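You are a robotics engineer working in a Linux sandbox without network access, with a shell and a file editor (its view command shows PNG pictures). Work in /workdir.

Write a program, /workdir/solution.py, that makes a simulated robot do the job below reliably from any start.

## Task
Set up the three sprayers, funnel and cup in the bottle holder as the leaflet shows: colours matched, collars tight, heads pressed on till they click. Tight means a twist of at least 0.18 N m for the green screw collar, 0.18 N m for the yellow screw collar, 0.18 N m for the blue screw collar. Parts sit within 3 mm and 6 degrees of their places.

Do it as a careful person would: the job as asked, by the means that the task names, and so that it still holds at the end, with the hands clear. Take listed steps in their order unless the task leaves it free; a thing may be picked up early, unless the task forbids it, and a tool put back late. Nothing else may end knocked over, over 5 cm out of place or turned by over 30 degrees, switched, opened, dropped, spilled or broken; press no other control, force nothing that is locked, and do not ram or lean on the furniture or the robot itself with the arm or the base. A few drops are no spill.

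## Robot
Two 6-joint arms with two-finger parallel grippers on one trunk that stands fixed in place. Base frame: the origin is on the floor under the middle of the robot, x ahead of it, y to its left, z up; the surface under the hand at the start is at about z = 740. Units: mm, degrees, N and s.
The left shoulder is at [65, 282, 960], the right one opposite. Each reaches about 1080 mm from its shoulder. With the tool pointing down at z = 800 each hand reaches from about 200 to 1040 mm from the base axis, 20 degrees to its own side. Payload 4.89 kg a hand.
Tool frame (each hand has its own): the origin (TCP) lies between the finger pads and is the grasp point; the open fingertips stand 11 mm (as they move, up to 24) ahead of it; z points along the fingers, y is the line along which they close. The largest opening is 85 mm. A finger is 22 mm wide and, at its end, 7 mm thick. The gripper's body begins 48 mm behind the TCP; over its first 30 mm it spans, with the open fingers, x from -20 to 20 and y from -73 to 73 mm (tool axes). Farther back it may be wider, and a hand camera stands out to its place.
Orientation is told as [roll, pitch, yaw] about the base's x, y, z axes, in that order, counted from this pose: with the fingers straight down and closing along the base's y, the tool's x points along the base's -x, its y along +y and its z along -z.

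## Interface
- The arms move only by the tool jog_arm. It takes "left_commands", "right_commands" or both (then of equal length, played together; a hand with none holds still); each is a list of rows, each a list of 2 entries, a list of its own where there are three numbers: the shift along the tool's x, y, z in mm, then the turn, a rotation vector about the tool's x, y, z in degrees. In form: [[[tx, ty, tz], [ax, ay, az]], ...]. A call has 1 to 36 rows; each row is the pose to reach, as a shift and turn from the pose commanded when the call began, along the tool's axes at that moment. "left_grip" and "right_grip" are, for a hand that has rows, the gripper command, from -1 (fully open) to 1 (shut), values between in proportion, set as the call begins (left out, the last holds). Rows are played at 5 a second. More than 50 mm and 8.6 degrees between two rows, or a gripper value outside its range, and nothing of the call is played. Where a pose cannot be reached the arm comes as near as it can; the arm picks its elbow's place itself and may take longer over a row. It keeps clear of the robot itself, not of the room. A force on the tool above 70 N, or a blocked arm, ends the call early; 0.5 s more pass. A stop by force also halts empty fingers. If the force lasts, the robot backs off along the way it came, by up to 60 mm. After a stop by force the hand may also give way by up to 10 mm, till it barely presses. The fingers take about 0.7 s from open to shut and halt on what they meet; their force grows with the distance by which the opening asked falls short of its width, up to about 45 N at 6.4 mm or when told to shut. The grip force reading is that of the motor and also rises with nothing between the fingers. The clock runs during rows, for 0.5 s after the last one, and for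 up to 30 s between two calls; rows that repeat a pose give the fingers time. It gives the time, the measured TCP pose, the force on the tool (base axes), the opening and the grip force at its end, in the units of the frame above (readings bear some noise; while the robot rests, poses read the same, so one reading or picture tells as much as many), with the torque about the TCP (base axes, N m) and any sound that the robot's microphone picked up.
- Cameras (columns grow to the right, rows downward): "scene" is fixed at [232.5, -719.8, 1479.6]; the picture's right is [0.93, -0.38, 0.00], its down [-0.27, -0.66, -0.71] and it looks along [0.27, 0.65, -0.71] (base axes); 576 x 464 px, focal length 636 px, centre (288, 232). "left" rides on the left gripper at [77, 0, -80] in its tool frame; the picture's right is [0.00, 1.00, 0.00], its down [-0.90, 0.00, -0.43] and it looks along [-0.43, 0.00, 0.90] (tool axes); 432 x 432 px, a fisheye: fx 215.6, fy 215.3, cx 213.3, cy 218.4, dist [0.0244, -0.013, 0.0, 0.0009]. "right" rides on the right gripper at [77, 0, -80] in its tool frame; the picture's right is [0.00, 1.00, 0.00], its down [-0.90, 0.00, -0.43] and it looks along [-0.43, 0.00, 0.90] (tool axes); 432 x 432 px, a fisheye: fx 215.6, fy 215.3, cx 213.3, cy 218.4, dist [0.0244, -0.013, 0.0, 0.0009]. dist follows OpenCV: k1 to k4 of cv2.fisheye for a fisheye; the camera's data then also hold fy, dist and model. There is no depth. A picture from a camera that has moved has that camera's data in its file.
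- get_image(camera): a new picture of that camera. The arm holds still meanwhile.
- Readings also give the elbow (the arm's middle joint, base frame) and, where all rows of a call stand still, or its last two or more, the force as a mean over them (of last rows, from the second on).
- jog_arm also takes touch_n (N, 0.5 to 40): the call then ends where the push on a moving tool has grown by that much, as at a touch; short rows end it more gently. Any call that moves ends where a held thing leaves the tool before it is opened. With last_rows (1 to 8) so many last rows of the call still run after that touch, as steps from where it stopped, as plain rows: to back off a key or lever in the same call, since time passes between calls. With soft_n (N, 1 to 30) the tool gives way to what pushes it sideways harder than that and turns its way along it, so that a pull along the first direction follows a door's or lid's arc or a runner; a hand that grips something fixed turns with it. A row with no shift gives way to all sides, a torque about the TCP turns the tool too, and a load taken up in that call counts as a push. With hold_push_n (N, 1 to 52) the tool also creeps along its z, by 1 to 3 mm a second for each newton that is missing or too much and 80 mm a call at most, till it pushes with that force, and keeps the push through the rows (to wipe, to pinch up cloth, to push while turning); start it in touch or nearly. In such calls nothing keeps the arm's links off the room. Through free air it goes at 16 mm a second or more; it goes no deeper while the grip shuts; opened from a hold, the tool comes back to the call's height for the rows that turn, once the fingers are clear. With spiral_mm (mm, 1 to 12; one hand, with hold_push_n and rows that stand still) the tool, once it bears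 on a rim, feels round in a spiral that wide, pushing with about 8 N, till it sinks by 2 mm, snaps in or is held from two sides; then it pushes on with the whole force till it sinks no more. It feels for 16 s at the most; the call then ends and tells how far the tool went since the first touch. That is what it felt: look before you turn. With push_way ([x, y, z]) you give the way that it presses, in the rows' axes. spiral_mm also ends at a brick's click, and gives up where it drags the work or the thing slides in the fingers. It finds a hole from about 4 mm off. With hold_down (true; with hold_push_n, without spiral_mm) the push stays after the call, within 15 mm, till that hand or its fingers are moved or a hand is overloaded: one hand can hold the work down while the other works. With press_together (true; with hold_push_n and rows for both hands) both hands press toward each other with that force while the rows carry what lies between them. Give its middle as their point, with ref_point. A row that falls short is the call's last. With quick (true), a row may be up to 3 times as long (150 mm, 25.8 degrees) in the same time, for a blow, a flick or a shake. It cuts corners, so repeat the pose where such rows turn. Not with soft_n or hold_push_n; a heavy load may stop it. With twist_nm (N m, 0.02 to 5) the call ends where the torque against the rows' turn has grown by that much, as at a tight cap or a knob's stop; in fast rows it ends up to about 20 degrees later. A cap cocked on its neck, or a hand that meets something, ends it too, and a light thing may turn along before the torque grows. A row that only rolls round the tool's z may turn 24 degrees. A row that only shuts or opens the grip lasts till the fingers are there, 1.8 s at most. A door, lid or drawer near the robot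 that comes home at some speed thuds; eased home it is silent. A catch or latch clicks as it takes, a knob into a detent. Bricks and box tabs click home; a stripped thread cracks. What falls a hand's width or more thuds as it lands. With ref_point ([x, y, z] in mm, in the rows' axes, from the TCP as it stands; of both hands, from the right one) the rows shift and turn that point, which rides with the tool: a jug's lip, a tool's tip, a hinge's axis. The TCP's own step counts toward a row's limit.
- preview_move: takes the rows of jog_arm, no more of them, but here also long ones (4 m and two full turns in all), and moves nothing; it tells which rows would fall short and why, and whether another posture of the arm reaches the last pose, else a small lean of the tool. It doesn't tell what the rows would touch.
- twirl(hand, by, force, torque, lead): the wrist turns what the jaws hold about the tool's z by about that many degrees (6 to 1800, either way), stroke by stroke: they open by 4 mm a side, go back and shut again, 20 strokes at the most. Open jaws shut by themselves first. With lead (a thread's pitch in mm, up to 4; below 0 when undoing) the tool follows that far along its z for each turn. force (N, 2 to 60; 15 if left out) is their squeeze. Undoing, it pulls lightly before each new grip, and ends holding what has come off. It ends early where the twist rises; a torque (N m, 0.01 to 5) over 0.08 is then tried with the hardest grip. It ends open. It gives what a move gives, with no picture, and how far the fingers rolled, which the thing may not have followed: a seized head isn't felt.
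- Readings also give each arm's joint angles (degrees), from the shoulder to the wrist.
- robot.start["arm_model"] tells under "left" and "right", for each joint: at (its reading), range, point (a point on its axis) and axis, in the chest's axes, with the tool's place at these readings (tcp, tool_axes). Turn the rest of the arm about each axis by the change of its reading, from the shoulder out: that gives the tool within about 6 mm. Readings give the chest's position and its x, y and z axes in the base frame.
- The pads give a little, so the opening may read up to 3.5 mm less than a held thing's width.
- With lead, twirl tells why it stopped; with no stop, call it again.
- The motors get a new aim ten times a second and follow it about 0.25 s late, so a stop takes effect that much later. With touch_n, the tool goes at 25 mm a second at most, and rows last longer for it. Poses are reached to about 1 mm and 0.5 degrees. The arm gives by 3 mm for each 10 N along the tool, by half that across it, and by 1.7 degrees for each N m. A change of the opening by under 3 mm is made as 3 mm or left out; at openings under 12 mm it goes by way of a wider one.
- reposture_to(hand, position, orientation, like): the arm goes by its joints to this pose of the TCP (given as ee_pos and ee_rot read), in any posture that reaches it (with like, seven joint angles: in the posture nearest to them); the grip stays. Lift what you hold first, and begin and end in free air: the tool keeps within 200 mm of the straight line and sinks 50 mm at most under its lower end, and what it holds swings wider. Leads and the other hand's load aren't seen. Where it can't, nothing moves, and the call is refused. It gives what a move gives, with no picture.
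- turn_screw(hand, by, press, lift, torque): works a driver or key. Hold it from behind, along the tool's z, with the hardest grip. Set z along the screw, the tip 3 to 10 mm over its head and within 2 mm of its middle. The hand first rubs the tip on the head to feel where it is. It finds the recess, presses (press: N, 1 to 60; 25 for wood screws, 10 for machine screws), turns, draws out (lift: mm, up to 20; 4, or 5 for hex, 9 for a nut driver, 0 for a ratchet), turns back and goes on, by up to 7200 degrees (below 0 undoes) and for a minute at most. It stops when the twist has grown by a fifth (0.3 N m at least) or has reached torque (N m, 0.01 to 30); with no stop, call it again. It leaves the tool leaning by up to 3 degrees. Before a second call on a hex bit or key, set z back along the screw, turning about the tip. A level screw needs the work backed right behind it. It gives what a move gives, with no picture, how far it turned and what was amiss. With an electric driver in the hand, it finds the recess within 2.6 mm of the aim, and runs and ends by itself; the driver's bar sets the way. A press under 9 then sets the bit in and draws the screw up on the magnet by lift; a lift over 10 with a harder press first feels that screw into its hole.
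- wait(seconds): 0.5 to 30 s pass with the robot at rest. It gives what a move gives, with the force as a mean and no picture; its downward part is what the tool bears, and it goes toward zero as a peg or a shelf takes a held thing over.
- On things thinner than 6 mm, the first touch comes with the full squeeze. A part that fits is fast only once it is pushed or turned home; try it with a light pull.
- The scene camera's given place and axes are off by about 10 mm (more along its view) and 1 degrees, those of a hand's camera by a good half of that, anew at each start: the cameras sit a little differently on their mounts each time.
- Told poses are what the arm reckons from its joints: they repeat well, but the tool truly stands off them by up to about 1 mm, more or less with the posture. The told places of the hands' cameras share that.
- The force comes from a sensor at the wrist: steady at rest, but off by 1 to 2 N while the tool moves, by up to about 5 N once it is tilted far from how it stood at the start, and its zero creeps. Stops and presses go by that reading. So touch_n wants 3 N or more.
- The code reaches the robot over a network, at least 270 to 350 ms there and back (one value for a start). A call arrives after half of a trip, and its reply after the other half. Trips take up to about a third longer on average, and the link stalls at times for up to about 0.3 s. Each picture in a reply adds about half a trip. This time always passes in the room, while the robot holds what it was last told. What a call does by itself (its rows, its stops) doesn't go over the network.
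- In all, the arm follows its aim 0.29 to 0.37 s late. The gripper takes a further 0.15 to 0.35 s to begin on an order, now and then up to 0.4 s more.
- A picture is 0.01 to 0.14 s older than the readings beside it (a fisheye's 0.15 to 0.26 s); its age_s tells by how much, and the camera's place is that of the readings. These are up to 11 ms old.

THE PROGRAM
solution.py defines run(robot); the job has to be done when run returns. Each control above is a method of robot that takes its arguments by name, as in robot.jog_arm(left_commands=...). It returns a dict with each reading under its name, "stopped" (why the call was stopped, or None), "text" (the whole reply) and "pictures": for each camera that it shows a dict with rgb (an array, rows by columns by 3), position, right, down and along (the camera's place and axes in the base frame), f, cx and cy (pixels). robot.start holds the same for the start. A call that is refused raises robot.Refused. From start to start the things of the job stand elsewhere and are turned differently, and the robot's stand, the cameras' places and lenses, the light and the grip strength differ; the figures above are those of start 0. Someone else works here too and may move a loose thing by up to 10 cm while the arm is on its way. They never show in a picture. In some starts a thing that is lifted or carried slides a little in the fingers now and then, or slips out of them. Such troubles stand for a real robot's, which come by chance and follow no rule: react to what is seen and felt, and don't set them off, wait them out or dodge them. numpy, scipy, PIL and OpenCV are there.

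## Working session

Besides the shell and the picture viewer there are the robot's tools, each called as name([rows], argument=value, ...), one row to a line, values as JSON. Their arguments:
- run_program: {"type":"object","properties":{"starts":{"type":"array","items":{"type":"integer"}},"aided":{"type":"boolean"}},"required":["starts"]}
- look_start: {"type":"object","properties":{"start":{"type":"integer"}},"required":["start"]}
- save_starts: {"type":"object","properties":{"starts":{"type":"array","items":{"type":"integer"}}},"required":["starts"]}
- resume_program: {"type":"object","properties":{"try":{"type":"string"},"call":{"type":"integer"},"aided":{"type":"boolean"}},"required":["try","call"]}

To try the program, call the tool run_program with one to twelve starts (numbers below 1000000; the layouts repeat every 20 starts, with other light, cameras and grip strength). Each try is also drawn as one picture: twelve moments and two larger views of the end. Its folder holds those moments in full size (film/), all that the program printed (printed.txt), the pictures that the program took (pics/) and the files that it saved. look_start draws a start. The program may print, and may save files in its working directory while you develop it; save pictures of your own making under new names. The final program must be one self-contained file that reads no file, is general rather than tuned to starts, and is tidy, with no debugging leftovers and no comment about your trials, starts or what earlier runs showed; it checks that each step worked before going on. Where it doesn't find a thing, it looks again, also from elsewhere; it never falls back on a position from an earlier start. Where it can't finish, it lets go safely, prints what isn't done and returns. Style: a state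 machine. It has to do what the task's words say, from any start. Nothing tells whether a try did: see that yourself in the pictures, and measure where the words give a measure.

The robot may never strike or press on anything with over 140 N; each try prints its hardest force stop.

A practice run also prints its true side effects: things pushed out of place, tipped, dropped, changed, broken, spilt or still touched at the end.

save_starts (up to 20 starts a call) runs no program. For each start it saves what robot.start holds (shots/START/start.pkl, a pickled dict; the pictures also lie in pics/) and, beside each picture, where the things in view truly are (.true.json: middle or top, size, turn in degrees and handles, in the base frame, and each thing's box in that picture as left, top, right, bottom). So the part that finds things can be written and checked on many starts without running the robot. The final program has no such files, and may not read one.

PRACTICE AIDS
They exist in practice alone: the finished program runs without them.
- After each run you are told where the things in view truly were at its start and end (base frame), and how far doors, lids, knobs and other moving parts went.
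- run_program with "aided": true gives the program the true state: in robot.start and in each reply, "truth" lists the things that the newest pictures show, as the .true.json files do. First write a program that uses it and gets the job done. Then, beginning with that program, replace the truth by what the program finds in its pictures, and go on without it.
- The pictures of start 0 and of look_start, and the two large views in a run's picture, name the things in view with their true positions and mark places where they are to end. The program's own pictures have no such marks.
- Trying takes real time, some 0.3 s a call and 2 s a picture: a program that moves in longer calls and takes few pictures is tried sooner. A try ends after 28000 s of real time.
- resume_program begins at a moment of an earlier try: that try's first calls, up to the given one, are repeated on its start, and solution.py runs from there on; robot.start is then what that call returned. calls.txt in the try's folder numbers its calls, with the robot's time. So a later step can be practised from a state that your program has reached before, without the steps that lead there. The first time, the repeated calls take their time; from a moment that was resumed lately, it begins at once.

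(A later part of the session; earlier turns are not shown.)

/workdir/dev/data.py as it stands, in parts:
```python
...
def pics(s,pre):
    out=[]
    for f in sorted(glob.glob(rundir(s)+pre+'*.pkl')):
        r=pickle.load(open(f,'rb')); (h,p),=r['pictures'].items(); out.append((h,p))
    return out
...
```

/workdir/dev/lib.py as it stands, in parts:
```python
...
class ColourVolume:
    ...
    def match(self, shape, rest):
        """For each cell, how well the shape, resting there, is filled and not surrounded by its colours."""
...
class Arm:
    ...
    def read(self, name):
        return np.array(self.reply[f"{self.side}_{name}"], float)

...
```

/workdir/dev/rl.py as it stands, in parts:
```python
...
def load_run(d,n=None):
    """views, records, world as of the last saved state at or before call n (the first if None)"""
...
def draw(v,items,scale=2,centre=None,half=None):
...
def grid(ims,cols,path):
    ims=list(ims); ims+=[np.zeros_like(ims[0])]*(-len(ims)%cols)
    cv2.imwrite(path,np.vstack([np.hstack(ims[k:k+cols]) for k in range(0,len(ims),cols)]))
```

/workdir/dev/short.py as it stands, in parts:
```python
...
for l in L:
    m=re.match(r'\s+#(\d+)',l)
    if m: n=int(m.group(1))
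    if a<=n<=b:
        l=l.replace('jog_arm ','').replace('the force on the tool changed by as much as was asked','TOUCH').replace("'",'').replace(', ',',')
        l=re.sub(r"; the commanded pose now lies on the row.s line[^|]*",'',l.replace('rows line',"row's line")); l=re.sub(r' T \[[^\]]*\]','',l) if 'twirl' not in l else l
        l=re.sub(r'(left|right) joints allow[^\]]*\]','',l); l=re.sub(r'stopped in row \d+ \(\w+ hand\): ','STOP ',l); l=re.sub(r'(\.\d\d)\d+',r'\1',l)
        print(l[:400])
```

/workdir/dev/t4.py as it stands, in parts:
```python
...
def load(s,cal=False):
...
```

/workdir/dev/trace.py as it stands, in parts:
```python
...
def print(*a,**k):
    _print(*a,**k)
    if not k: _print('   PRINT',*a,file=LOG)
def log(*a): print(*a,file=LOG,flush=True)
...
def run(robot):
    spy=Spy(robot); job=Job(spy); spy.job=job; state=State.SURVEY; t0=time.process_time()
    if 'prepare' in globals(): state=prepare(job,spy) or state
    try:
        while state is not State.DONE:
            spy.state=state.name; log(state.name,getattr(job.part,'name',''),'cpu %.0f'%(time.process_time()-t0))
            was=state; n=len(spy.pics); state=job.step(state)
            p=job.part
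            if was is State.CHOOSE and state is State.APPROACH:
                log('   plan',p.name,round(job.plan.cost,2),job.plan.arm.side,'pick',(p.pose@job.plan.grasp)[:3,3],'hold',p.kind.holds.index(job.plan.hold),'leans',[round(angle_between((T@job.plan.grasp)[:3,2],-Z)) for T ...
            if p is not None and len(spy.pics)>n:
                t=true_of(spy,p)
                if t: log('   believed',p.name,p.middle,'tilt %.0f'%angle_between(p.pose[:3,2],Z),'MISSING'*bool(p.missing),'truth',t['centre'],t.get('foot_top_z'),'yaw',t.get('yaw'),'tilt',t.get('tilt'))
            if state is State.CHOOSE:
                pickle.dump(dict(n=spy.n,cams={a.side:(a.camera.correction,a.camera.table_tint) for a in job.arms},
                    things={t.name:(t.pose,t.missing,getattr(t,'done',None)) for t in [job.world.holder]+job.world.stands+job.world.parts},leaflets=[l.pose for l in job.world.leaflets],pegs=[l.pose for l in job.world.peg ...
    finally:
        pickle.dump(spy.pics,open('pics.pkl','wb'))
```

run_program(starts=[0,1,2,5,6,9,13,15], aided=true)

```text
start 0: the program crashed; ended at 2574 s after 750 calls; force stops 0; side effects: none; picture: runs/018_start0/film.png
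truly, at the start (base frame, mm): green bottle middle [544.0, 104.0, 800.0], turned -115.0 degrees; green neck ring middle [748.0, 93.0, 745.0], turned 78.0 degrees; dip tube middle [654.0, 275.0, 811.0], turned -83.0 degrees; yellow bottle middle [853.0, 294.0, 800.0], turned 60.0 degrees; yellow neck ring middle [755.0, 182.0, 745.0], turned 42.0 degrees; dip tube middle [710.0, 282.0, 811.0], turned -83.0 degrees; blue bottle middle [417.0, 73.0, 800.0], turned 102.0 degrees; blue neck ring middle [581.0, 290.0, 745.0], turned 31.0 degrees; dip tube middle [767.0, 290.0, 811.0], turned -83.0 degrees; dosing cup middle [406.0, -359.0, 768.0], turned -149.0 degrees; small red funnel middle [486.0, -72.0, 771.0], turned -116.0 degrees; green screw collar middle [556.0, -37.0, 757.0], turned 171.0 degrees; green spray head middle [703.0, -259.0, 796.0], turned -89.0 degrees; yellow screw collar middle [598.0, -145.0, 757.0], turned 112.0 degrees; yellow spray head middle [553.0, -261.0, 796.0], turned -89.0 degrees; blue screw collar middle [505.0, 326.0, 757.0], turned -35.0 degrees
truly, at the end (base frame, mm): green bottle middle [680.0, 90.0, 806.0], turned 91.0 degrees; green neck ring middle [680.0, 90.0, 849.0], turned -121.0 degrees; yellow bottle middle [679.0, 0.0, 806.0], turned 90.0 degrees; yellow neck ring middle [679.0, 0.0, 849.0], turned 28.0 degrees; blue bottle middle [680.0, -89.0, 806.0], turned 90.0 degrees; blue neck ring middle [680.0, -89.0, 849.0], turned 109.0 degrees; dosing cup middle [613.0, 46.0, 774.0], turned -104.0 degrees; small red funnel middle [613.0, -45.0, 782.0], turned -113.0 degrees; green screw collar middle [680.0, 90.0, 874.0], turned 121.0 degrees; green spray head middle [410.0, -241.0, 751.0], turned 90.0 degrees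; yellow screw collar middle [679.0, 0.0, 874.0], turned 51.0 degrees; yellow spray head middle [679.0, -10.0, 897.0], turned -91.0 degrees; blue screw collar middle [680.0, -89.0, 874.0], turned -79.0 degrees; blue spray head middle [661.0, -171.0, 769.0], turned 91.0 degrees; vacuum motor unit middle [580.0, -450.0, 808.0], turned -90.0 degrees; peg board middle [628.0, -264.0, 765.0], turned -89.0 degrees
The funnel is not in the fingers.
The green bottle is not in the fingers.
The blue neck ring is not in the fingers.
The green neck ring is not in the fingers.
The yellow dip tube is not in the fingers.
The blue dip tube is not in the fingers.
The yellow screw collar is not in the fingers.
The green screw collar is not in the fingers.
The blue screw collar is not in the fingers.
The blue spray head is not in the fingers.
The green spray head is not in the fingers.
GAVE UP the green spray head cannot be brought to its place
Traceback (most recent call last):
  File "solution.py", line 1742, in run
    log('   plan',p.name,round(job.plan.cost,2),job.plan.arm.side,'pick',(p.pose@job.plan.grasp)[:3,3],'hold',p.kind.holds.index(job.plan.hold),'leans',[round(angle_between((T@job.plan.grasp)[:3,2],-Z)) for T in (p.pose,job.plan.goal)],'place',job.plan.place.cost,job.plan.goal[:3,3],'tilt',round(angle_between(p.pose[:3,2],Z)))
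                                                                                                              ~~~~~~~~~~~~~~~~~~^^^^^^^^^^^^^^^
ValueError: tuple.index(x): x not in tuple

start 1: the program crashed; ended at 1527 s after 396 calls; force stops 0; side effects: none; picture: runs/018_start1/film.png
truly, at the start (base frame, mm): green bottle middle [747.0, 46.0, 800.0], turned -37.0 degrees; green neck ring middle [442.0, 212.0, 745.0], turned -6.0 degrees; dip tube middle [697.0, 271.0, 811.0], turned -94.0 degrees; yellow bottle middle [925.0, 290.0, 800.0], turned 71.0 degrees; yellow neck ring middle [473.0, -94.0, 745.0], turned 3.0 degrees; dip tube middle [754.0, 267.0, 811.0], turned -94.0 degrees; blue bottle middle [711.0, 156.0, 800.0], turned -18.0 degrees; blue neck ring middle [409.0, 298.0, 745.0], turned 152.0 degrees; dip tube middle [811.0, 263.0, 811.0], turned -94.0 degrees; dosing cup middle [543.0, -86.0, 768.0], turned 17.0 degrees; small red funnel middle [612.0, 49.0, 777.0], turned -116.0 degrees; green screw collar middle [480.0, 7.0, 757.0], turned 122.0 degrees; green spray head middle [725.0, -263.0, 796.0], turned -99.0 degrees; yellow screw collar middle [410.0, -138.0, 757.0], turned -175.0 degrees; yellow spray head middle [577.0, -240.0, 796.0], turned -99.0 degrees; blue screw collar middle [361.0, 100.0, 757.0], turned 127.0 degrees
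truly, at the end (base frame, mm): green bottle middle [680.0, 90.0, 806.0], turned -89.0 degrees; green neck ring middle [681.0, 90.0, 849.0], turned -4.0 degrees; dip tube middle [680.0, -90.0, 816.0], turned -106.0 degrees; yellow bottle middle [779.0, 3.0, 775.0], turned 90.0 degrees; yellow neck ring middle [473.0, -94.0, 745.0], turned 3.0 degrees; blue bottle middle [680.0, -90.0, 806.0], turned -88.0 degrees; blue neck ring middle [680.0, -90.0, 849.0], turned 124.0 degrees; dip tube middle [811.0, 263.0, 811.0], turned -94.0 degrees; dosing cup middle [613.0, 45.0, 774.0], turned 31.0 degrees; small red funnel middle [613.0, -45.0, 782.0], turned -134.0 degrees; green screw collar middle [680.0, 90.0, 874.0], turned 108.0 degrees; green spray head middle [699.0, -17.0, 790.0], turned -162.0 degrees; yellow screw collar middle [410.0, -138.0, 757.0], turned -175.0 degrees; yellow spray head middle [577.0, -240.0, 796.0], turned -99.0 degrees; blue screw collar middle [680.0, -90.0, 874.0], turned 88.0 degrees; blue spray head middle [680.0, -101.0, 897.0], turned -90.0 degrees
The blue bottle has slid in the fingers.
The yellow bottle is not in the fingers.
GAVE UP the yellow bottle was not found
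The green screw collar is not in the fingers.
The green spray head is not in the fingers.
Traceback (most recent call last):
  File "solution.py", line 1742, in run
    log('   plan',p.name,round(job.plan.cost,2),job.plan.arm.side,'pick',(p.pose@job.plan.grasp)[:3,3],'hold',p.kind.holds.index(job.plan.hold),'leans',[round(angle_between((T@job.plan.grasp)[:3,2],-Z)) for T in (p.pose,job.plan.goal)],'place',job.plan.place.cost,job.plan.goal[:3,3],'tilt',round(angle_between(p.pose[:3,2],Z)))
                                                                                                              ~~~~~~~~~~~~~~~~~~^^^^^^^^^^^^^^^
ValueError: tuple.index(x): x not in tuple

start 2: the program ran to its end; ended at 1145 s after 372 calls; force stops 0; side effects: none; picture: runs/018_start2/film.png
truly, at the start (base frame, mm): green bottle middle [763.0, -21.0, 800.0], turned -146.0 degrees; green neck ring middle [481.0, 15.0, 745.0], turned -108.0 degrees; dip tube middle [704.0, 337.0, 811.0], turned -125.0 degrees; yellow bottle middle [745.0, 145.0, 800.0], turned 118.0 degrees; yellow neck ring middle [498.0, 183.0, 745.0], turned -4.0 degrees; dip tube middle [750.0, 304.0, 811.0], turned -125.0 degrees; blue bottle middle [455.0, 333.0, 800.0], turned -115.0 degrees; blue neck ring middle [349.0, 51.0, 745.0], turned 57.0 degrees; dip tube middle [797.0, 271.0, 811.0], turned -125.0 degrees; dosing cup middle [549.0, -110.0, 768.0], turned -151.0 degrees; small red funnel middle [585.0, 300.0, 771.0], turned -134.0 degrees; green screw collar middle [388.0, -125.0, 757.0], turned -168.0 degrees; green spray head middle [701.0, -200.0, 796.0], turned -80.0 degrees; yellow screw collar middle [565.0, -6.0, 757.0], turned 131.0 degrees; yellow spray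 head middle [553.0, -225.0, 796.0], turned -80.0 degrees; blue screw collar middle [448.0, -50.0, 757.0], turned -150.0 degrees
truly, at the end (base frame, mm): green bottle middle [680.0, 90.0, 806.0], turned -88.0 degrees; green neck ring middle [679.0, 90.0, 849.0], turned -92.0 degrees; yellow bottle middle [680.0, 0.0, 806.0], turned 92.0 degrees; yellow neck ring middle [680.0, 1.0, 849.0], turned -3.0 degrees; dip tube middle [680.0, 0.0, 816.0], turned -170.0 degrees; blue bottle middle [681.0, -90.0, 806.0], turned -91.0 degrees; blue neck ring middle [681.0, -89.0, 849.0], turned -5.0 degrees; dip tube middle [409.0, -300.0, 748.0], turned -96.0 degrees; dosing cup middle [613.0, 45.0, 774.0], turned -136.0 degrees; small red funnel middle [613.0, -45.0, 782.0], turned -165.0 degrees; green screw collar middle [680.0, 90.0, 874.0], turned -152.0 degrees; green spray head middle [680.0, 80.0, 897.0], turned -90.0 degrees; yellow screw collar middle [680.0, 0.0, 874.0], turned 109.0 degrees; yellow spray head middle [680.0, -10.0, 896.0], turned -90.0 degrees; blue screw collar middle [448.0, -50.0, 757.0], turned -150.0 degrees; blue spray head middle [627.0, -212.0, 796.0], turned -80.0 degrees
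The yellow neck ring is not in the fingers.
The blue neck ring is not in the fingers.
The yellow dip tube is not in the fingers.
The blue dip tube is not in the fingers.
GAVE UP the blue dip tube cannot be brought to its place
The green spray head has slid in the fingers.
The sprayer set is complete.

start 5: the program ran to its end; ended at 2380 s after 624 calls; force stops 0; side effects: none; picture: runs/018_start5/film.png
truly, at the start (base frame, mm): green bottle middle [657.0, 205.0, 800.0], turned 77.0 degrees; green neck ring middle [790.0, 263.0, 745.0], turned -106.0 degrees; dip tube middle [761.0, 365.0, 811.0], turned -68.0 degrees; yellow bottle middle [875.0, 177.0, 800.0], turned 28.0 degrees; yellow neck ring middle [688.0, 284.0, 745.0], turned 117.0 degrees; dip tube middle [814.0, 387.0, 811.0], turned -68.0 degrees; blue bottle middle [508.0, 351.0, 800.0], turned 130.0 degrees; blue neck ring middle [856.0, 260.0, 745.0], turned -114.0 degrees; dip tube middle [866.0, 408.0, 811.0], turned -68.0 degrees; dosing cup middle [544.0, -193.0, 768.0], turned -139.0 degrees; small red funnel middle [560.0, 232.0, 771.0], turned 33.0 degrees; green screw collar middle [840.0, -58.0, 757.0], turned -20.0 degrees; green spray head middle [858.0, -165.0, 796.0], turned -89.0 degrees; yellow screw collar middle [658.0, 130.0, 757.0], turned -32.0 degrees; yellow spray head middle [708.0, -169.0, 796.0], turned -89.0 degrees; blue screw collar middle [545.0, -110.0, 757.0], turned 39.0 degrees
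truly, at the end (base frame, mm): green bottle middle [780.0, 190.0, 806.0], turned 91.0 degrees; green neck ring middle [781.0, 189.0, 849.0], turned 119.0 degrees; yellow bottle middle [780.0, 103.0, 807.0], turned 0.0 degrees; yellow neck ring middle [780.0, 105.0, 850.0], turned 103.0 degrees; blue bottle middle [780.0, 9.0, 807.0], turned 90.0 degrees; blue neck ring middle [781.0, 8.0, 849.0], turned -128.0 degrees; dosing cup middle [714.0, 145.0, 774.0], turned -110.0 degrees; small red funnel middle [713.0, 55.0, 782.0], turned 18.0 degrees; green screw collar middle [780.0, 190.0, 874.0], turned -60.0 degrees; green spray head middle [781.0, 179.0, 897.0], turned -90.0 degrees; yellow screw collar middle [780.0, 106.0, 875.0], turned -60.0 degrees; yellow spray head middle [767.0, 52.0, 863.0], turned 42.0 degrees; blue screw collar middle [780.0, 8.0, 875.0], turned 25.0 degrees; blue spray head middle [780.0, -3.0, 897.0], turned -91.0 degrees; new filter middle [600.0, -460.0, 770.0], turned -90.0 degrees; vacuum motor unit middle [680.0, -350.0, 808.0], turned -90.0 degrees
The blue dip tube is not in the fingers.
The blue screw collar is not in the fingers.
The green screw collar is not in the fingers.
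The yellow spray head is not in the fingers.
GAVE UP the yellow spray head cannot be brought to its place
GAVE UP the yellow screw collar cannot be brought to its place
GAVE UP the yellow dip tube was not found
The sprayer set is complete.

start 6: the program crashed; ended at 545 s after 173 calls; force stops 0; side effects: none; picture: runs/018_start6/film.png
truly, at the start (base frame, mm): green bottle middle [604.0, 105.0, 800.0], turned 14.0 degrees; green neck ring middle [837.0, -13.0, 745.0], turned 28.0 degrees; dip tube middle [728.0, 366.0, 811.0], turned -93.0 degrees; yellow bottle middle [948.0, 370.0, 800.0], turned -120.0 degrees; yellow neck ring middle [672.0, 202.0, 745.0], turned -38.0 degrees; dip tube middle [785.0, 363.0, 811.0], turned -93.0 degrees; blue bottle middle [475.0, 31.0, 800.0], turned 123.0 degrees; blue neck ring middle [698.0, 273.0, 745.0], turned -1.0 degrees; dip tube middle [842.0, 359.0, 811.0], turned -93.0 degrees; dosing cup middle [476.0, -73.0, 768.0], turned -129.0 degrees; small red funnel middle [820.0, 248.0, 771.0], turned -157.0 degrees; green screw collar middle [587.0, -32.0, 757.0], turned 103.0 degrees; green spray head middle [870.0, -172.0, 796.0], turned -86.0 degrees; yellow screw collar middle [648.0, -253.0, 757.0], turned 116.0 degrees; yellow spray head middle [720.0, -181.0, 796.0], turned -86.0 degrees; blue screw collar middle [446.0, 160.0, 757.0], turned -151.0 degrees
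truly, at the end (base frame, mm): green bottle middle [780.0, 141.0, 806.0], turned 0.0 degrees; green neck ring middle [510.0, -160.0, 745.0], turned 43.0 degrees; dip tube middle [728.0, 366.0, 811.0], turned -93.0 degrees; yellow bottle middle [898.0, 232.0, 762.0], turned 91.0 degrees; yellow neck ring middle [672.0, 202.0, 745.0], turned -38.0 degrees; dip tube middle [785.0, 363.0, 811.0], turned -93.0 degrees; blue bottle middle [779.0, -40.0, 806.0], turned 90.0 degrees; blue neck ring middle [698.0, 273.0, 745.0], turned -1.0 degrees; dip tube middle [842.0, 359.0, 811.0], turned -93.0 degrees; dosing cup middle [713.0, 94.0, 774.0], turned -99.0 degrees; small red funnel middle [713.0, 5.0, 782.0], turned -165.0 degrees; green screw collar middle [587.0, -32.0, 757.0], turned 103.0 degrees; yellow screw collar middle [648.0, -253.0, 757.0], turned 116.0 degrees; yellow spray head middle [720.0, -181.0, 796.0], turned -86.0 degrees; blue screw collar middle [446.0, 160.0, 757.0], turned -151.0 degrees; blue spray head middle [795.0, -176.0, 796.0], turned -86.0 degrees
The funnel is not in the fingers.
The funnel has slid in the fingers.
The yellow bottle is not in the fingers.
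Traceback (most recent call last):
  File "solution.py", line 1742, in run
    log('   plan',p.name,round(job.plan.cost,2),job.plan.arm.side,'pick',(p.pose@job.plan.grasp)[:3,3],'hold',p.kind.holds.index(job.plan.hold),'leans',[round(angle_between((T@job.plan.grasp)[:3,2],-Z)) for T in (p.pose,job.plan.goal)],'place',job.plan.place.cost,job.plan.goal[:3,3],'tilt',round(angle_between(p.pose[:3,2],Z)))
                                                                                                              ~~~~~~~~~~~~~~~~~~^^^^^^^^^^^^^^^
ValueError: tuple.index(x): x not in tuple

start 9: the program ran to its end; ended at 2369 s after 615 calls; force stops 0; side effects: none; picture: runs/018_start9/film.png
truly, at the start (base frame, mm): green bottle middle [546.0, 70.0, 800.0], turned -165.0 degrees; green neck ring middle [406.0, -92.0, 745.0], turned -171.0 degrees; dip tube middle [632.0, 150.0, 811.0], turned -78.0 degrees; yellow bottle middle [832.0, 273.0, 800.0], turned -157.0 degrees; yellow neck ring middle [509.0, -83.0, 745.0], turned 71.0 degrees; dip tube middle [688.0, 162.0, 811.0], turned -78.0 degrees; blue bottle middle [511.0, -193.0, 800.0], turned 142.0 degrees; blue neck ring middle [753.0, -205.0, 745.0], turned 54.0 degrees; dip tube middle [743.0, 174.0, 811.0], turned -78.0 degrees; dosing cup middle [377.0, -261.0, 768.0], turned 76.0 degrees; small red funnel middle [311.0, 36.0, 771.0], turned 104.0 degrees; green screw collar middle [476.0, -448.0, 757.0], turned -167.0 degrees; green spray head middle [677.0, -326.0, 796.0], turned -96.0 degrees; yellow screw collar middle [735.0, -119.0, 757.0], turned -162.0 degrees; yellow spray head middle [528.0, -310.0, 796.0], turned -96.0 degrees; blue screw collar middle [468.0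, 38.0, 757.0], turned 144.0 degrees
truly, at the end (base frame, mm): green bottle middle [680.0, -11.0, 806.0], turned -179.0 degrees; green neck ring middle [680.0, -11.0, 849.0], turned -58.0 degrees; dip tube middle [680.0, -189.0, 816.0], turned -125.0 degrees; yellow bottle middle [680.0, -100.0, 806.0], turned -91.0 degrees; yellow neck ring middle [680.0, -100.0, 849.0], turned 65.0 degrees; dip tube middle [680.0, -100.0, 816.0], turned -90.0 degrees; blue bottle middle [680.0, -189.0, 806.0], turned 90.0 degrees; blue neck ring middle [679.0, -189.0, 849.0], turned 28.0 degrees; dip tube middle [680.0, -11.0, 816.0], turned -105.0 degrees; dosing cup middle [612.0, -55.0, 774.0], turned 91.0 degrees; small red funnel middle [613.0, -145.0, 782.0], turned 75.0 degrees; green screw collar middle [680.0, -11.0, 874.0], turned -159.0 degrees; green spray head middle [680.0, -21.0, 896.0], turned -90.0 degrees; yellow screw collar middle [680.0, -100.0, 874.0], turned 87.0 degrees; yellow spray head middle [649.0, -160.0, 807.0], turned 65.0 degrees; blue screw collar middle [680.0, -189.0, 874.0], turned 126.0 degrees
The yellow neck ring is not in the fingers.
The green neck ring is not in the fingers.
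The blue dip tube is not in the fingers.
The blue screw collar is not in the fingers.
The yellow screw collar is not in the fingers.
The yellow spray head is not in the fingers.
The blue spray head is not in the fingers.
GAVE UP the yellow spray head cannot be brought to its place
The sprayer set is complete.

start 13: the program crashed; ended at 742 s after 256 calls; force stops 0; side effects: none; picture: runs/018_start13/film.png
truly, at the start (base frame, mm): green bottle middle [860.0, 207.0, 800.0], turned 112.0 degrees; green neck ring middle [702.0, -277.0, 745.0], turned -176.0 degrees; dip tube middle [652.0, 198.0, 811.0], turned -94.0 degrees; yellow bottle middle [539.0, -7.0, 800.0], turned 95.0 degrees; yellow neck ring middle [472.0, 82.0, 745.0], turned -83.0 degrees; dip tube middle [709.0, 195.0, 811.0], turned -94.0 degrees; blue bottle middle [545.0, -99.0, 800.0], turned -84.0 degrees; blue neck ring middle [482.0, -217.0, 745.0], turned 86.0 degrees; dip tube middle [766.0, 191.0, 811.0], turned -94.0 degrees; dosing cup middle [738.0, -123.0, 768.0], turned 99.0 degrees; small red funnel middle [394.0, 45.0, 771.0], turned -20.0 degrees; green screw collar middle [464.0, -394.0, 757.0], turned 16.0 degrees; green spray head middle [727.0, -363.0, 796.0], turned -88.0 degrees; yellow screw collar middle [737.0, 42.0, 757.0], turned 99.0 degrees; yellow spray head middle [577.0, -368.0, 796.0], turned -88.0 degrees; blue screw collar middle [367.0, -306.0, 757.0], turned 109.0 degrees
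truly, at the end (base frame, mm): green bottle middle [680.0, -9.0, 806.0], turned 91.0 degrees; green neck ring middle [679.0, -9.0, 849.0], turned 95.0 degrees; dip tube middle [680.0, -9.0, 816.0], turned -120.0 degrees; yellow bottle middle [681.0, -99.0, 806.0], turned 90.0 degrees; yellow neck ring middle [680.0, -99.0, 849.0], turned -114.0 degrees; dip tube middle [681.0, -98.0, 816.0], turned -120.0 degrees; blue bottle middle [680.0, -189.0, 806.0], turned -89.0 degrees; blue neck ring middle [680.0, -189.0, 849.0], turned 89.0 degrees; dip tube middle [680.0, -190.0, 816.0], turned -134.0 degrees; dosing cup middle [614.0, -54.0, 774.0], turned 109.0 degrees; small red funnel middle [613.0, -145.0, 782.0], turned -45.0 degrees; green screw collar middle [629.0, -110.0, 796.0], turned 24.0 degrees; green spray head middle [727.0, -363.0, 796.0], turned -88.0 degrees; yellow screw collar middle [741.0, -98.0, 756.0], turned -70.0 degrees; yellow spray head middle [577.0, -368.0, 796.0], turned -88.0 degrees; blue screw collar middle [680.0, -189.0, 874.0], turned 111.0 degrees
The green screw collar is not in the fingers.
The yellow screw collar is not in the fingers.
Traceback (most recent call last):
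  File "solution.py", line 1742, in run
    log('   plan',p.name,round(job.plan.cost,2),job.plan.arm.side,'pick',(p.pose@job.plan.grasp)[:3,3],'hold',p.kind.holds.index(job.plan.hold),'leans',[round(angle_between((T@job.plan.grasp)[:3,2],-Z)) for T in (p.pose,job.plan.goal)],'place',job.plan.place.cost,job.plan.goal[:3,3],'tilt',round(angle_between(p.pose[:3,2],Z)))
                                                                                                              ~~~~~~~~~~~~~~~~~~^^^^^^^^^^^^^^^
ValueError: tuple.index(x): x not in tuple

start 15: the program crashed; ended at 535 s after 188 calls; force stops 0; side effects: none; picture: runs/018_start15/film.png
truly, at the start (base frame, mm): green bottle middle [537.0, 73.0, 800.0], turned -114.0 degrees; green neck ring middle [552.0, -146.0, 745.0], turned -136.0 degrees; dip tube middle [643.0, 206.0, 811.0], turned -96.0 degrees; yellow bottle middle [511.0, 294.0, 800.0], turned 25.0 degrees; yellow neck ring middle [465.0, 34.0, 745.0], turned -179.0 degrees; dip tube middle [700.0, 200.0, 811.0], turned -96.0 degrees; blue bottle middle [906.0, 211.0, 800.0], turned -70.0 degrees; blue neck ring middle [767.0, 34.0, 745.0], turned 106.0 degrees; dip tube middle [757.0, 194.0, 811.0], turned -96.0 degrees; dosing cup middle [517.0, -20.0, 768.0], turned 9.0 degrees; small red funnel middle [378.0, 43.0, 771.0], turned 151.0 degrees; green screw collar middle [479.0, -407.0, 757.0], turned 48.0 degrees; green spray head middle [717.0, -269.0, 796.0], turned -88.0 degrees; yellow screw collar middle [329.0, -218.0, 757.0], turned 80.0 degrees; yellow spray head middle [567.0, -275.0, 796.0], turned -88.0 degrees; blue screw collar middle [418.0, -70.0, 757.0], turned 38.0 degrees
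truly, at the end (base frame, mm): green bottle middle [681.0, 40.0, 806.0], turned -90.0 degrees; green neck ring middle [681.0, 41.0, 849.0], turned -122.0 degrees; dip tube middle [643.0, 206.0, 811.0], turned -96.0 degrees; yellow bottle middle [680.0, -50.0, 806.0], turned 0.0 degrees; yellow neck ring middle [562.0, -50.0, 745.0], turned -131.0 degrees; dip tube middle [700.0, 200.0, 811.0], turned -96.0 degrees; blue bottle middle [680.0, -140.0, 806.0], turned 0.0 degrees; blue neck ring middle [680.0, -141.0, 849.0], turned 88.0 degrees; dip tube middle [757.0, 194.0, 811.0], turned -96.0 degrees; dosing cup middle [613.0, -5.0, 774.0], turned 9.0 degrees; small red funnel middle [613.0, -94.0, 783.0], turned 120.0 degrees; green screw collar middle [479.0, -407.0, 757.0], turned 48.0 degrees; green spray head middle [717.0, -269.0, 796.0], turned -88.0 degrees; yellow screw collar middle [329.0, -218.0, 757.0], turned 80.0 degrees; yellow spray head middle [567.0, -275.0, 796.0], turned -88.0 degrees; blue screw collar middle [418.0, -70.0, 757.0], turned 38.0 degrees
The cup is no longer where it was.
The blue bottle has slid in the fingers.
The yellow neck ring is not in the fingers.
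The green neck ring is not in the fingers.
The blue neck ring has slid in the fingers.
Traceback (most recent call last):
  File "solution.py", line 1742, in run
    log('   plan',p.name,round(job.plan.cost,2),job.plan.arm.side,'pick',(p.pose@job.plan.grasp)[:3,3],'hold',p.kind.holds.index(job.plan.hold),'leans',[round(angle_between((T@job.plan.grasp)[:3,2],-Z)) for T in (p.pose,job.plan.goal)],'place',job.plan.place.cost,job.plan.goal[:3,3],'tilt',round(angle_between(p.pose[:3,2],Z)))
                                                                                                              ~~~~~~~~~~~~~~~~~~^^^^^^^^^^^^^^^
ValueError: tuple.index(x): x not in tuple
```

```bash
cd /workdir/dev && sed -i "s/'hold',p.kind.holds.index(job.plan.hold),/'hold',np.round(job.plan.hold.middle),round(job.plan.hold.width),/" trace.py && cat > story.py <<'E'
# story.py RUN "part name" [from]: what happened to a part
import sys,re
L=open(sys.argv[1]+'/log.txt').read().split('\n'); name=sys.argv[2]; a=int(sys.argv[3]) if len(sys.argv)>3 else 0; n=0; cur=''; st=''; last=None
for l in L:
    m=re.match(r'\s+#(\d+)',l)
    if m: n=int(m.group(1))
    if re.match(r'[A-Z]{4}',l) and not l.startswith('DROPPED'): st=l.split()[0]; cur=l
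    if n<a: continue
    if name in l and re.match(r'\s+(plan|PRINT)|DROPPED',l) or name in l and 'believed' in l and st in('SEARCH','CHECK','ALIGN','APPROACH') or name in cur and m and ('stopped' in l or 'heard' in l or 'short' in l) :
        l=l.replace(name,'').replace(', ',','); l=re.sub(r' +',' ',l); l=re.sub(r'\] \[[0-9.,]+\] yaw','] yaw',l)
        if m: l=re.sub(r"\{.*?\} t [0-9.]+",'',l); l=re.sub(r' T \[[^\]]*\]','',l); l=re.sub(r'stopped in row \d+ \(\w+ hand\): ','STOP ',l); l=l.replace('the force on the tool changed by as much as was asked','TOUCH'); l=re.sub(r'; the commanded.*','',l)
        print(n,st[:5],l[:190])
E
python3 story.py ../runs/018_start0 "green spray head" | head -50; echo; python3 story.py ../runs/018_start2 "blue dip tube"
```

```text
482 CHOOS  plan 0.56 right pick [ 702.4 -248.7 825.9] hold 0 leans [3,0] place 0.0 [680. 90.6 882.5] tilt 3
485 APPRO  believed [ 702.8 -257.5 796. ] tilt 3 truth [703.0,-259.0,796.0] yaw -89.0 tilt 3
491 CARRY  #491 jog_arm right 5  [684.7,22.6,1005.6] [0.0,0.6,-89.4] F [0.3,0.1,-0.9] op 30.8 heard: thud
491 CARRY DROPPED 13/25 [684.7 22.9 962.4]
491 CARRY  PRINT The is not in the fingers.
510 SEARC  believed [ 795.6 -107.8 752.3] tilt 91 truth [796.0,-109.0,751.0] yaw 104.0 tilt 91
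510 CHOOS  plan 9.04 right pick [ 780.4 -111.7 758.3] hold 3 leans [1,0] place 8.0 [ 424.4 -251.1 751.7] tilt 91
512 APPRO  believed [ 795.6 -108. 752.3] tilt 91 truth [796.0,-109.0,751.0] yaw 104.0 tilt 91
519 ALIGN  believed [ 410.1 -238.5 766. ] tilt 90 truth [410.0,-240.0,765.0] yaw 90.0 tilt 90
520 INSER  #520 jog_arm right 6  [394.6,-239.9,758.9] [0.0,-0.2,0.1] F [0.9,0.3,0.0] op 74.8 STOP TOUCH
523 CHECK  believed [ 409.7 -239.6 751.8] tilt 90 MISSING truth [410.0,-240.0,751.0] yaw 90.0 tilt 91
532 SEARC  believed [ 409.7 -239.7 751.9] tilt 90 truth [410.0,-240.0,751.0] yaw 90.0 tilt 91
532 CHOOS  plan 9.02 right pick [ 394.1 -240.1 758.1] hold 3 leans [0,0] place 8.0 [ 424.4 -251.1 751.7] tilt 90
535 APPRO  believed [ 409.5 -239.3 751.9] tilt 90 truth [410.0,-240.0,751.0] yaw 90.0 tilt 91
541 ALIGN  believed [ 410.2 -239.4 766.3] tilt 90 truth [410.0,-241.0,766.0] yaw 90.0 tilt 91
542 INSER  #542 jog_arm right 7  [394.4,-240.4,758.5] [-0.2,0.0,-0.2] F [0.3,-0.4,-0.7] op 74.8 STOP TOUCH
545 CHECK  believed [ 410.2 -240.1 751.7] tilt 90 MISSING truth [411.0,-241.0,751.0] yaw 90.0 tilt 91
553 SEARC  believed [ 410.3 -240.3 752. ] tilt 90 truth [411.0,-241.0,751.0] yaw 90.0 tilt 91
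553 CHOOS  plan 9.0 right pick [ 394.8 -240.4 758.2] hold 3 leans [0,0] place 8.0 [ 424.4 -251.1 751.7] tilt 90
556 APPRO  believed [ 410.2 -239.9 752. ] tilt 90 truth [411.0,-241.0,751.0] yaw 90.0 tilt 91
562 ALIGN  believed [ 410.1 -239.4 765.9] tilt 90 truth [410.0,-240.0,765.0] yaw 90.0 tilt 90
563 INSER  #563 jog_arm right 7  [394.8,-239.9,758.1] [0.2,-0.5,0.0] F [0.0,-0.2,0.1] op 74.8 STOP TOUCH
566 CHECK  believed [ 410. -239.9 751.7] tilt 90 MISSING truth [410.0,-240.0,751.0] yaw 90.0 tilt 91
575 SEARC  believed [ 410.1 -239.8 752. ] tilt 90 truth [410.0,-240.0,751.0] yaw 90.0 tilt 91
575 CHOOS  plan 9.02 right pick [ 394.5 -240.1 758.3] hold 3 leans [0,0] place 8.0 [ 424.4 -251.1 751.7] tilt 90
578 APPRO  believed [ 410.2 -239.6 752. ] tilt 90 truth [410.0,-240.0,751.0] yaw 90.0 tilt 91
584 ALIGN  believed [ 410.4 -239.3 765.8] tilt 90 truth [410.0,-241.0,765.0] yaw 89.0 tilt 91
585 INSER  #585 jog_arm right 7  [395.1,-240.0,758.6] [0.2,-0.5,-0.1] F [0.0,0.1,-0.9] op 74.8 STOP TOUCH
588 CHECK  believed [ 410.1 -239.8 751.8] tilt 90 MISSING truth [410.0,-240.0,751.0] yaw 89.0 tilt 91
597 SEARC  believed [ 410. -240. 752.1] tilt 90 truth [410.0,-240.0,751.0] yaw 89.0 tilt 91
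597 CHOOS  plan 9.02 right pick [ 394.5 -240.1 758.4] hold 3 leans [1,0] place 8.0 [ 424.4 -251.1 751.7] tilt 90
600 APPRO  believed [ 409.8 -239.8 752.1] tilt 90 truth [410.0,-240.0,751.0] yaw 89.0 tilt 91
606 ALIGN  believed [ 410. -239.3 765.1] tilt 90 truth [410.0,-240.0,765.0] yaw 89.0 tilt 91
607 INSER  #607 jog_arm right 6  [395.1,-239.8,759.0] [-0.1,0.0,0.2] F [0.8,-0.4,-0.5] op 74.8 STOP TOUCH
610 CHECK  believed [ 410. -239.7 751.8] tilt 90 MISSING truth [411.0,-240.0,751.0] yaw 90.0 tilt 91
619 SEARC  believed [ 410.3 -239.7 752. ] tilt 90 truth [411.0,-240.0,751.0] yaw 90.0 tilt 91
619 CHOOS  plan 9.03 right pick [ 394.7 -239.9 758.3] hold 3 leans [1,0] place 8.0 [ 424.4 -251.1 751.7] tilt 90
622 APPRO  believed [ 410. -239.4 752. ] tilt 90 truth [411.0,-240.0,751.0] yaw 90.0 tilt 91
628 ALIGN  believed [ 410.3 -239.5 765.3] tilt 90 truth [411.0,-241.0,765.0] yaw 90.0 tilt 91
629 INSER  #629 jog_arm right 6  [394.8,-240.2,757.7] [0.3,-0.2,0.2] F [0.6,-0.6,-0.8] op 74.8 STOP TOUCH
632 CHECK  believed [ 410.2 -239.7 751.8] tilt 90 MISSING truth [411.0,-241.0,751.0] yaw 90.0 tilt 91
641 SEARC  believed [ 410.4 -240. 752.1] tilt 90 truth [411.0,-241.0,751.0] yaw 90.0 tilt 91
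641 CHOOS  plan 9.01 right pick [ 394.8 -240.2 758.3] hold 3 leans [0,0] place 8.0 [ 424.4 -251.1 751.7] tilt 90
644 APPRO  believed [ 410.2 -239.7 752.1] tilt 90 truth [411.0,-241.0,751.0] yaw 90.0 tilt 91
650 ALIGN  believed [ 410.2 -239.6 765.8] tilt 90 truth [410.0,-241.0,765.0] yaw 90.0 tilt 91
651 INSER  #651 jog_arm right 6  [394.8,-240.1,758.1] [0.0,0.2,0.1] F [0.4,-0.9,-0.5] op 74.8 STOP TOUCH
654 CHECK  believed [ 410.2 -239.9 751.8] tilt 90 MISSING truth [411.0,-240.0,751.0] yaw 90.0 tilt 91
663 SEARC  believed [ 410.2 -240. 751.9] tilt 90 truth [411.0,-240.0,751.0] yaw 90.0 tilt 91
663 CHOOS  plan 9.03 right pick [ 394.7 -240.4 758.2] hold 3 leans [1,0] place 8.0 [ 424.4 -251.1 751.7] tilt 90
666 APPRO  believed [ 410.3 -239.7 751.9] tilt 90 truth [411.0,-240.0,751.0] yaw 90.0 tilt 91

226 CHOOS  plan 0.25 left pick [796.2 270.7 888. ] hold 0 leans [0,0] place 0.0 [680.1 -89.9 754.5] tilt 0
229 APPRO  believed [796. 270.9 811.3] tilt 0 truth [797.0,271.0,811.0] yaw -125.0 tilt 0
235 CARRY  #235 jog_arm left 4  [678.5,-88.0,1018.5] [0.2,0.0,-30.2] F [0.0,0.8,0.9] op 32.0 heard: thud,thud
235 CARRY DROPPED 20/24 [678.5 -87.4 881.2]
235 CARRY  PRINT The is not in the fingers.
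254 SEARC  believed [768.6 -44.9 747.8] tilt 86 truth [769.0,-45.0,748.0] yaw 9.0 tilt 86
254 CHOOS  plan 8.14 right pick [ 782.5 -100.5 771.9] hold 0 leans [2,2] place 8.0 [ 470.8 -300. 743.4] tilt 86
259 APPRO  believed [768.7 -44.1 747.8] tilt 86 truth [769.0,-45.0,748.0] yaw 9.0 tilt 86
266 ALIGN  believed [ 410.3 -299.9 762.4] tilt 86 truth [409.0,-300.0,763.0] yaw -96.0 tilt 86
267 INSER  #267 jog_arm right 6  [352.1,-300.2,772.4] [0.1,-1.6,0.0] F [0.2,0.8,0.4] op 23.1 STOP TOUCH
270 CHECK  believed [ 409.7 -300.1 748.1] tilt 86 MISSING truth [409.0,-300.0,748.0] yaw -96.0 tilt 86
278 SEARC  believed [ 409.7 -300.9 747.8] tilt 86 truth [409.0,-300.0,748.0] yaw -96.0 tilt 86
278 CHOOS  plan 4.34 left pick [ 335.5 -300.5 767. ] hold 0 leans [32,54] place 0.0 [680.1 -89.9 754.5] tilt 86
281 APPRO  #281 jog_arm left 18  [339.1,-281.3,915.0] [0.6,-30.9,-2.0] F [-0.2,2.0,1.4] op 39.3 left hand out of reach,approached as far as the arm can: row 16 (row 16: the arm would meet the other ar
281 CHOOS  plan 4.34 left pick [ 335.5 -300.5 767. ] hold 0 leans [32,54] place 0.0 [680.1 -89.9 754.5] tilt 86
282 APPRO  #282 jog_arm left 7  [338.7,-281.8,914.9] [0.6,-30.9,-2.0] F [-0.4,2.5,1.1] op 39.3 left hand out of reach,approached as far as the arm can: row 2 (row 2: the arm would meet the other arm; 
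282 CHOOS  plan 4.34 left pick [ 335.5 -300.5 767. ] hold 0 leans [32,54] place 0.0 [680.1 -89.9 754.5] tilt 86
283 APPRO  #283 jog_arm left 7  [338.9,-281.7,915.0] [0.6,-30.9,-1.9] F [-0.4,2.5,1.2] op 39.3 left hand out of reach,approached as far as the arm can: row 2 (row 2: the arm would meet the other arm; 
283 CHOOS  plan 4.34 left pick [ 335.5 -300.5 767. ] hold 0 leans [32,54] place 0.0 [680.1 -89.9 754.5] tilt 86
284 APPRO  #284 jog_arm left 7  [338.9,-281.7,915.0] [0.6,-30.9,-1.9] F [-0.3,2.3,1.3] op 39.3 left hand out of reach,approached as far as the arm can: row 2 (row 2: the arm would meet the other arm; 
284 CHOOS  plan 4.34 left pick [ 335.5 -300.5 767. ] hold 0 leans [32,54] place 0.0 [680.1 -89.9 754.5] tilt 86
285 APPRO  #285 jog_arm left 7  [338.9,-281.7,915.0] [0.6,-30.9,-1.9] F [-0.2,2.3,1.2] op 39.3 left hand out of reach,approached as far as the arm can: row 2 (row 2: the arm would meet the other arm; 
285 CHOOS  plan 4.34 left pick [ 335.5 -300.5 767. ] hold 0 leans [32,54] place 0.0 [680.1 -89.9 754.5] tilt 86
286 APPRO  #286 jog_arm left 7  [338.9,-281.7,915.0] [0.6,-30.9,-1.9] F [-0.4,2.4,1.4] op 39.3 left hand out of reach,approached as far as the arm can: row 2 (row 2: the arm would meet the other arm; 
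286 CHOOS  plan 4.34 left pick [ 335.5 -300.5 767. ] hold 0 leans [32,54] place 0.0 [680.1 -89.9 754.5] tilt 86
287 APPRO  #287 jog_arm left 7  [338.9,-281.7,915.0] [0.6,-30.9,-1.9] F [-0.3,2.6,1.4] op 39.3 left hand out of reach,approached as far as the arm can: row 2 (row 2: the arm would meet the other arm; 
287 CHOOS  plan 4.34 left pick [ 335.5 -300.5 767. ] hold 0 leans [32,54] place 0.0 [680.1 -89.9 754.5] tilt 86
288 APPRO  #288 jog_arm left 7  [338.9,-281.7,915.0] [0.6,-30.9,-1.9] F [-0.2,2.5,1.4] op 39.3 left hand out of reach,approached as far as the arm can: row 2 (row 2: the arm would meet the other arm; 
288 CHOOS  plan 4.34 left pick [ 335.5 -300.5 767. ] hold 0 leans [32,54] place 0.0 [680.1 -89.9 754.5] tilt 86
289 APPRO  #289 jog_arm left 7  [338.9,-281.7,915.0] [0.6,-30.9,-1.9] F [-0.2,2.2,1.2] op 39.3 left hand out of reach,approached as far as the arm can: row 2 (row 2: the arm would meet the other arm; 
289 CHOOS  plan 4.34 left pick [ 335.5 -300.5 767. ] hold 0 leans [32,54] place 0.0 [680.1 -89.9 754.5] tilt 86
290 APPRO  #290 jog_arm left 7  [338.9,-281.7,915.0] [0.6,-30.9,-1.9] F [-0.1,2.5,1.2] op 39.3 left hand out of reach,approached as far as the arm can: row 2 (row 2: the arm would meet the other arm; 
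290 CHOOS  PRINT GAVE UP the cannot be brought to its place
```

```bash
cd /workdir/dev && python3 story.py ../runs/018_start5 "yellow spray head" | head -36; echo; python3 story.py ../runs/018_start9 "yellow spray head" | head -20; echo;  python3 story.py ../runs/018_start1 "yellow bottle" | head; cat > /tmp/v.py <<'E'
from rl import *
ims=[]
for run,name,c in (('018_start5','yellow spray head',(767,52,863)),('018_start9','yellow spray head',(649,-160,807)),('018_start1','yellow bottle',(779,3,775))):
    R=pickle.load(open('../runs/'+run+'/pics.pkl','rb')); idx=[i for i,r in enumerate(R) if r['state']=='SEARCH' and r['part']==name]
    V,R,W=load_run('../runs/'+run,R[idx[0]]['n']+12); p=[p for p in W.parts if p.name==name][0]
    ims+=[draw(V[i],[(p.shape,p.pose)],2,c,80) for i in idx[:4]]
grid(ims,4,'/workdir/v/a.png')
E
export PYTHONPATH=$PYTHONPATH:/workdir/dev; python3 /tmp/v.py
```

```text
343 CHOOS  plan 0.78 left pick [ 707.3 -160.8 826. ] hold 0 leans [3,0] place 0.0 [779.4 99. 882.5] tilt 3
348 APPRO  believed [ 707.3 -170. 796.1] tilt 3 truth [708.0,-169.0,796.0] yaw -89.0 tilt 3
354 CARRY DROPPED 18/19 [778.3 95.5 905.2]
354 CARRY  PRINT The is not in the fingers.
382 SEARC  believed [729.8 89.9 759.7] tilt 63 truth [767.0,52.0,863.0] yaw 42.0 tilt 97
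398 CHOOS  PRINT GAVE UP the cannot be brought to its place

373 CHOOS  plan 0.23 right pick [ 528.2 -300.2 825.3] hold 1 leans [3,0] place 0.0 [ 679.4 -100.2 882.5] tilt 3
375 APPRO  believed [ 527. -310.3 795.5] tilt 3 truth [528.0,-310.0,796.0] yaw -96.0 tilt 3
381 CARRY DROPPED 15/16 [ 678.4 -100.9 905.2]
381 CARRY  PRINT The is not in the fingers.
429 SEARC  believed [ 654.3 -176.5 801.2] tilt 34 truth [643.0,-143.0,818.0] yaw 59.0 tilt 119
493 SEARC  believed [ 653.9 -177.1 801.8] tilt 34 truth [643.0,-143.0,818.0] yaw 61.0 tilt 120
574 SEARC  believed [ 609.9 -106.7 764.5] tilt 118 truth [643.0,-143.0,818.0] yaw 61.0 tilt 120
605 CHOOS  PRINT GAVE UP the cannot be brought to its place

99 CHOOS  plan 0.33 left pick [924.9 290.7 826.8] hold 0 leans [0,0] place 0.0 [680.2 0.2 746. ] tilt 0
101 APPRO  believed [924.6 290.7 801.2] tilt 0 truth [925.0,290.0,800.0] yaw 71.0 tilt 0
107 CARRY  #107 jog_arm left 5  [680.7,0.1,904.8] [0.2,0.0,-0.1] F [-0.1,-0.1,0.5] op 51.9 heard: thud
107 CARRY DROPPED 19/26 [680.9 0.4 818.1]
107 CARRY  PRINT The is not in the fingers.
241 SEARC  PRINT GAVE UP the was not found
241 SEARC  believed [779.7 2.3 778.2] tilt 76 MISSING truth [779.0,2.0,775.0] yaw 90.0 tilt 78
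```

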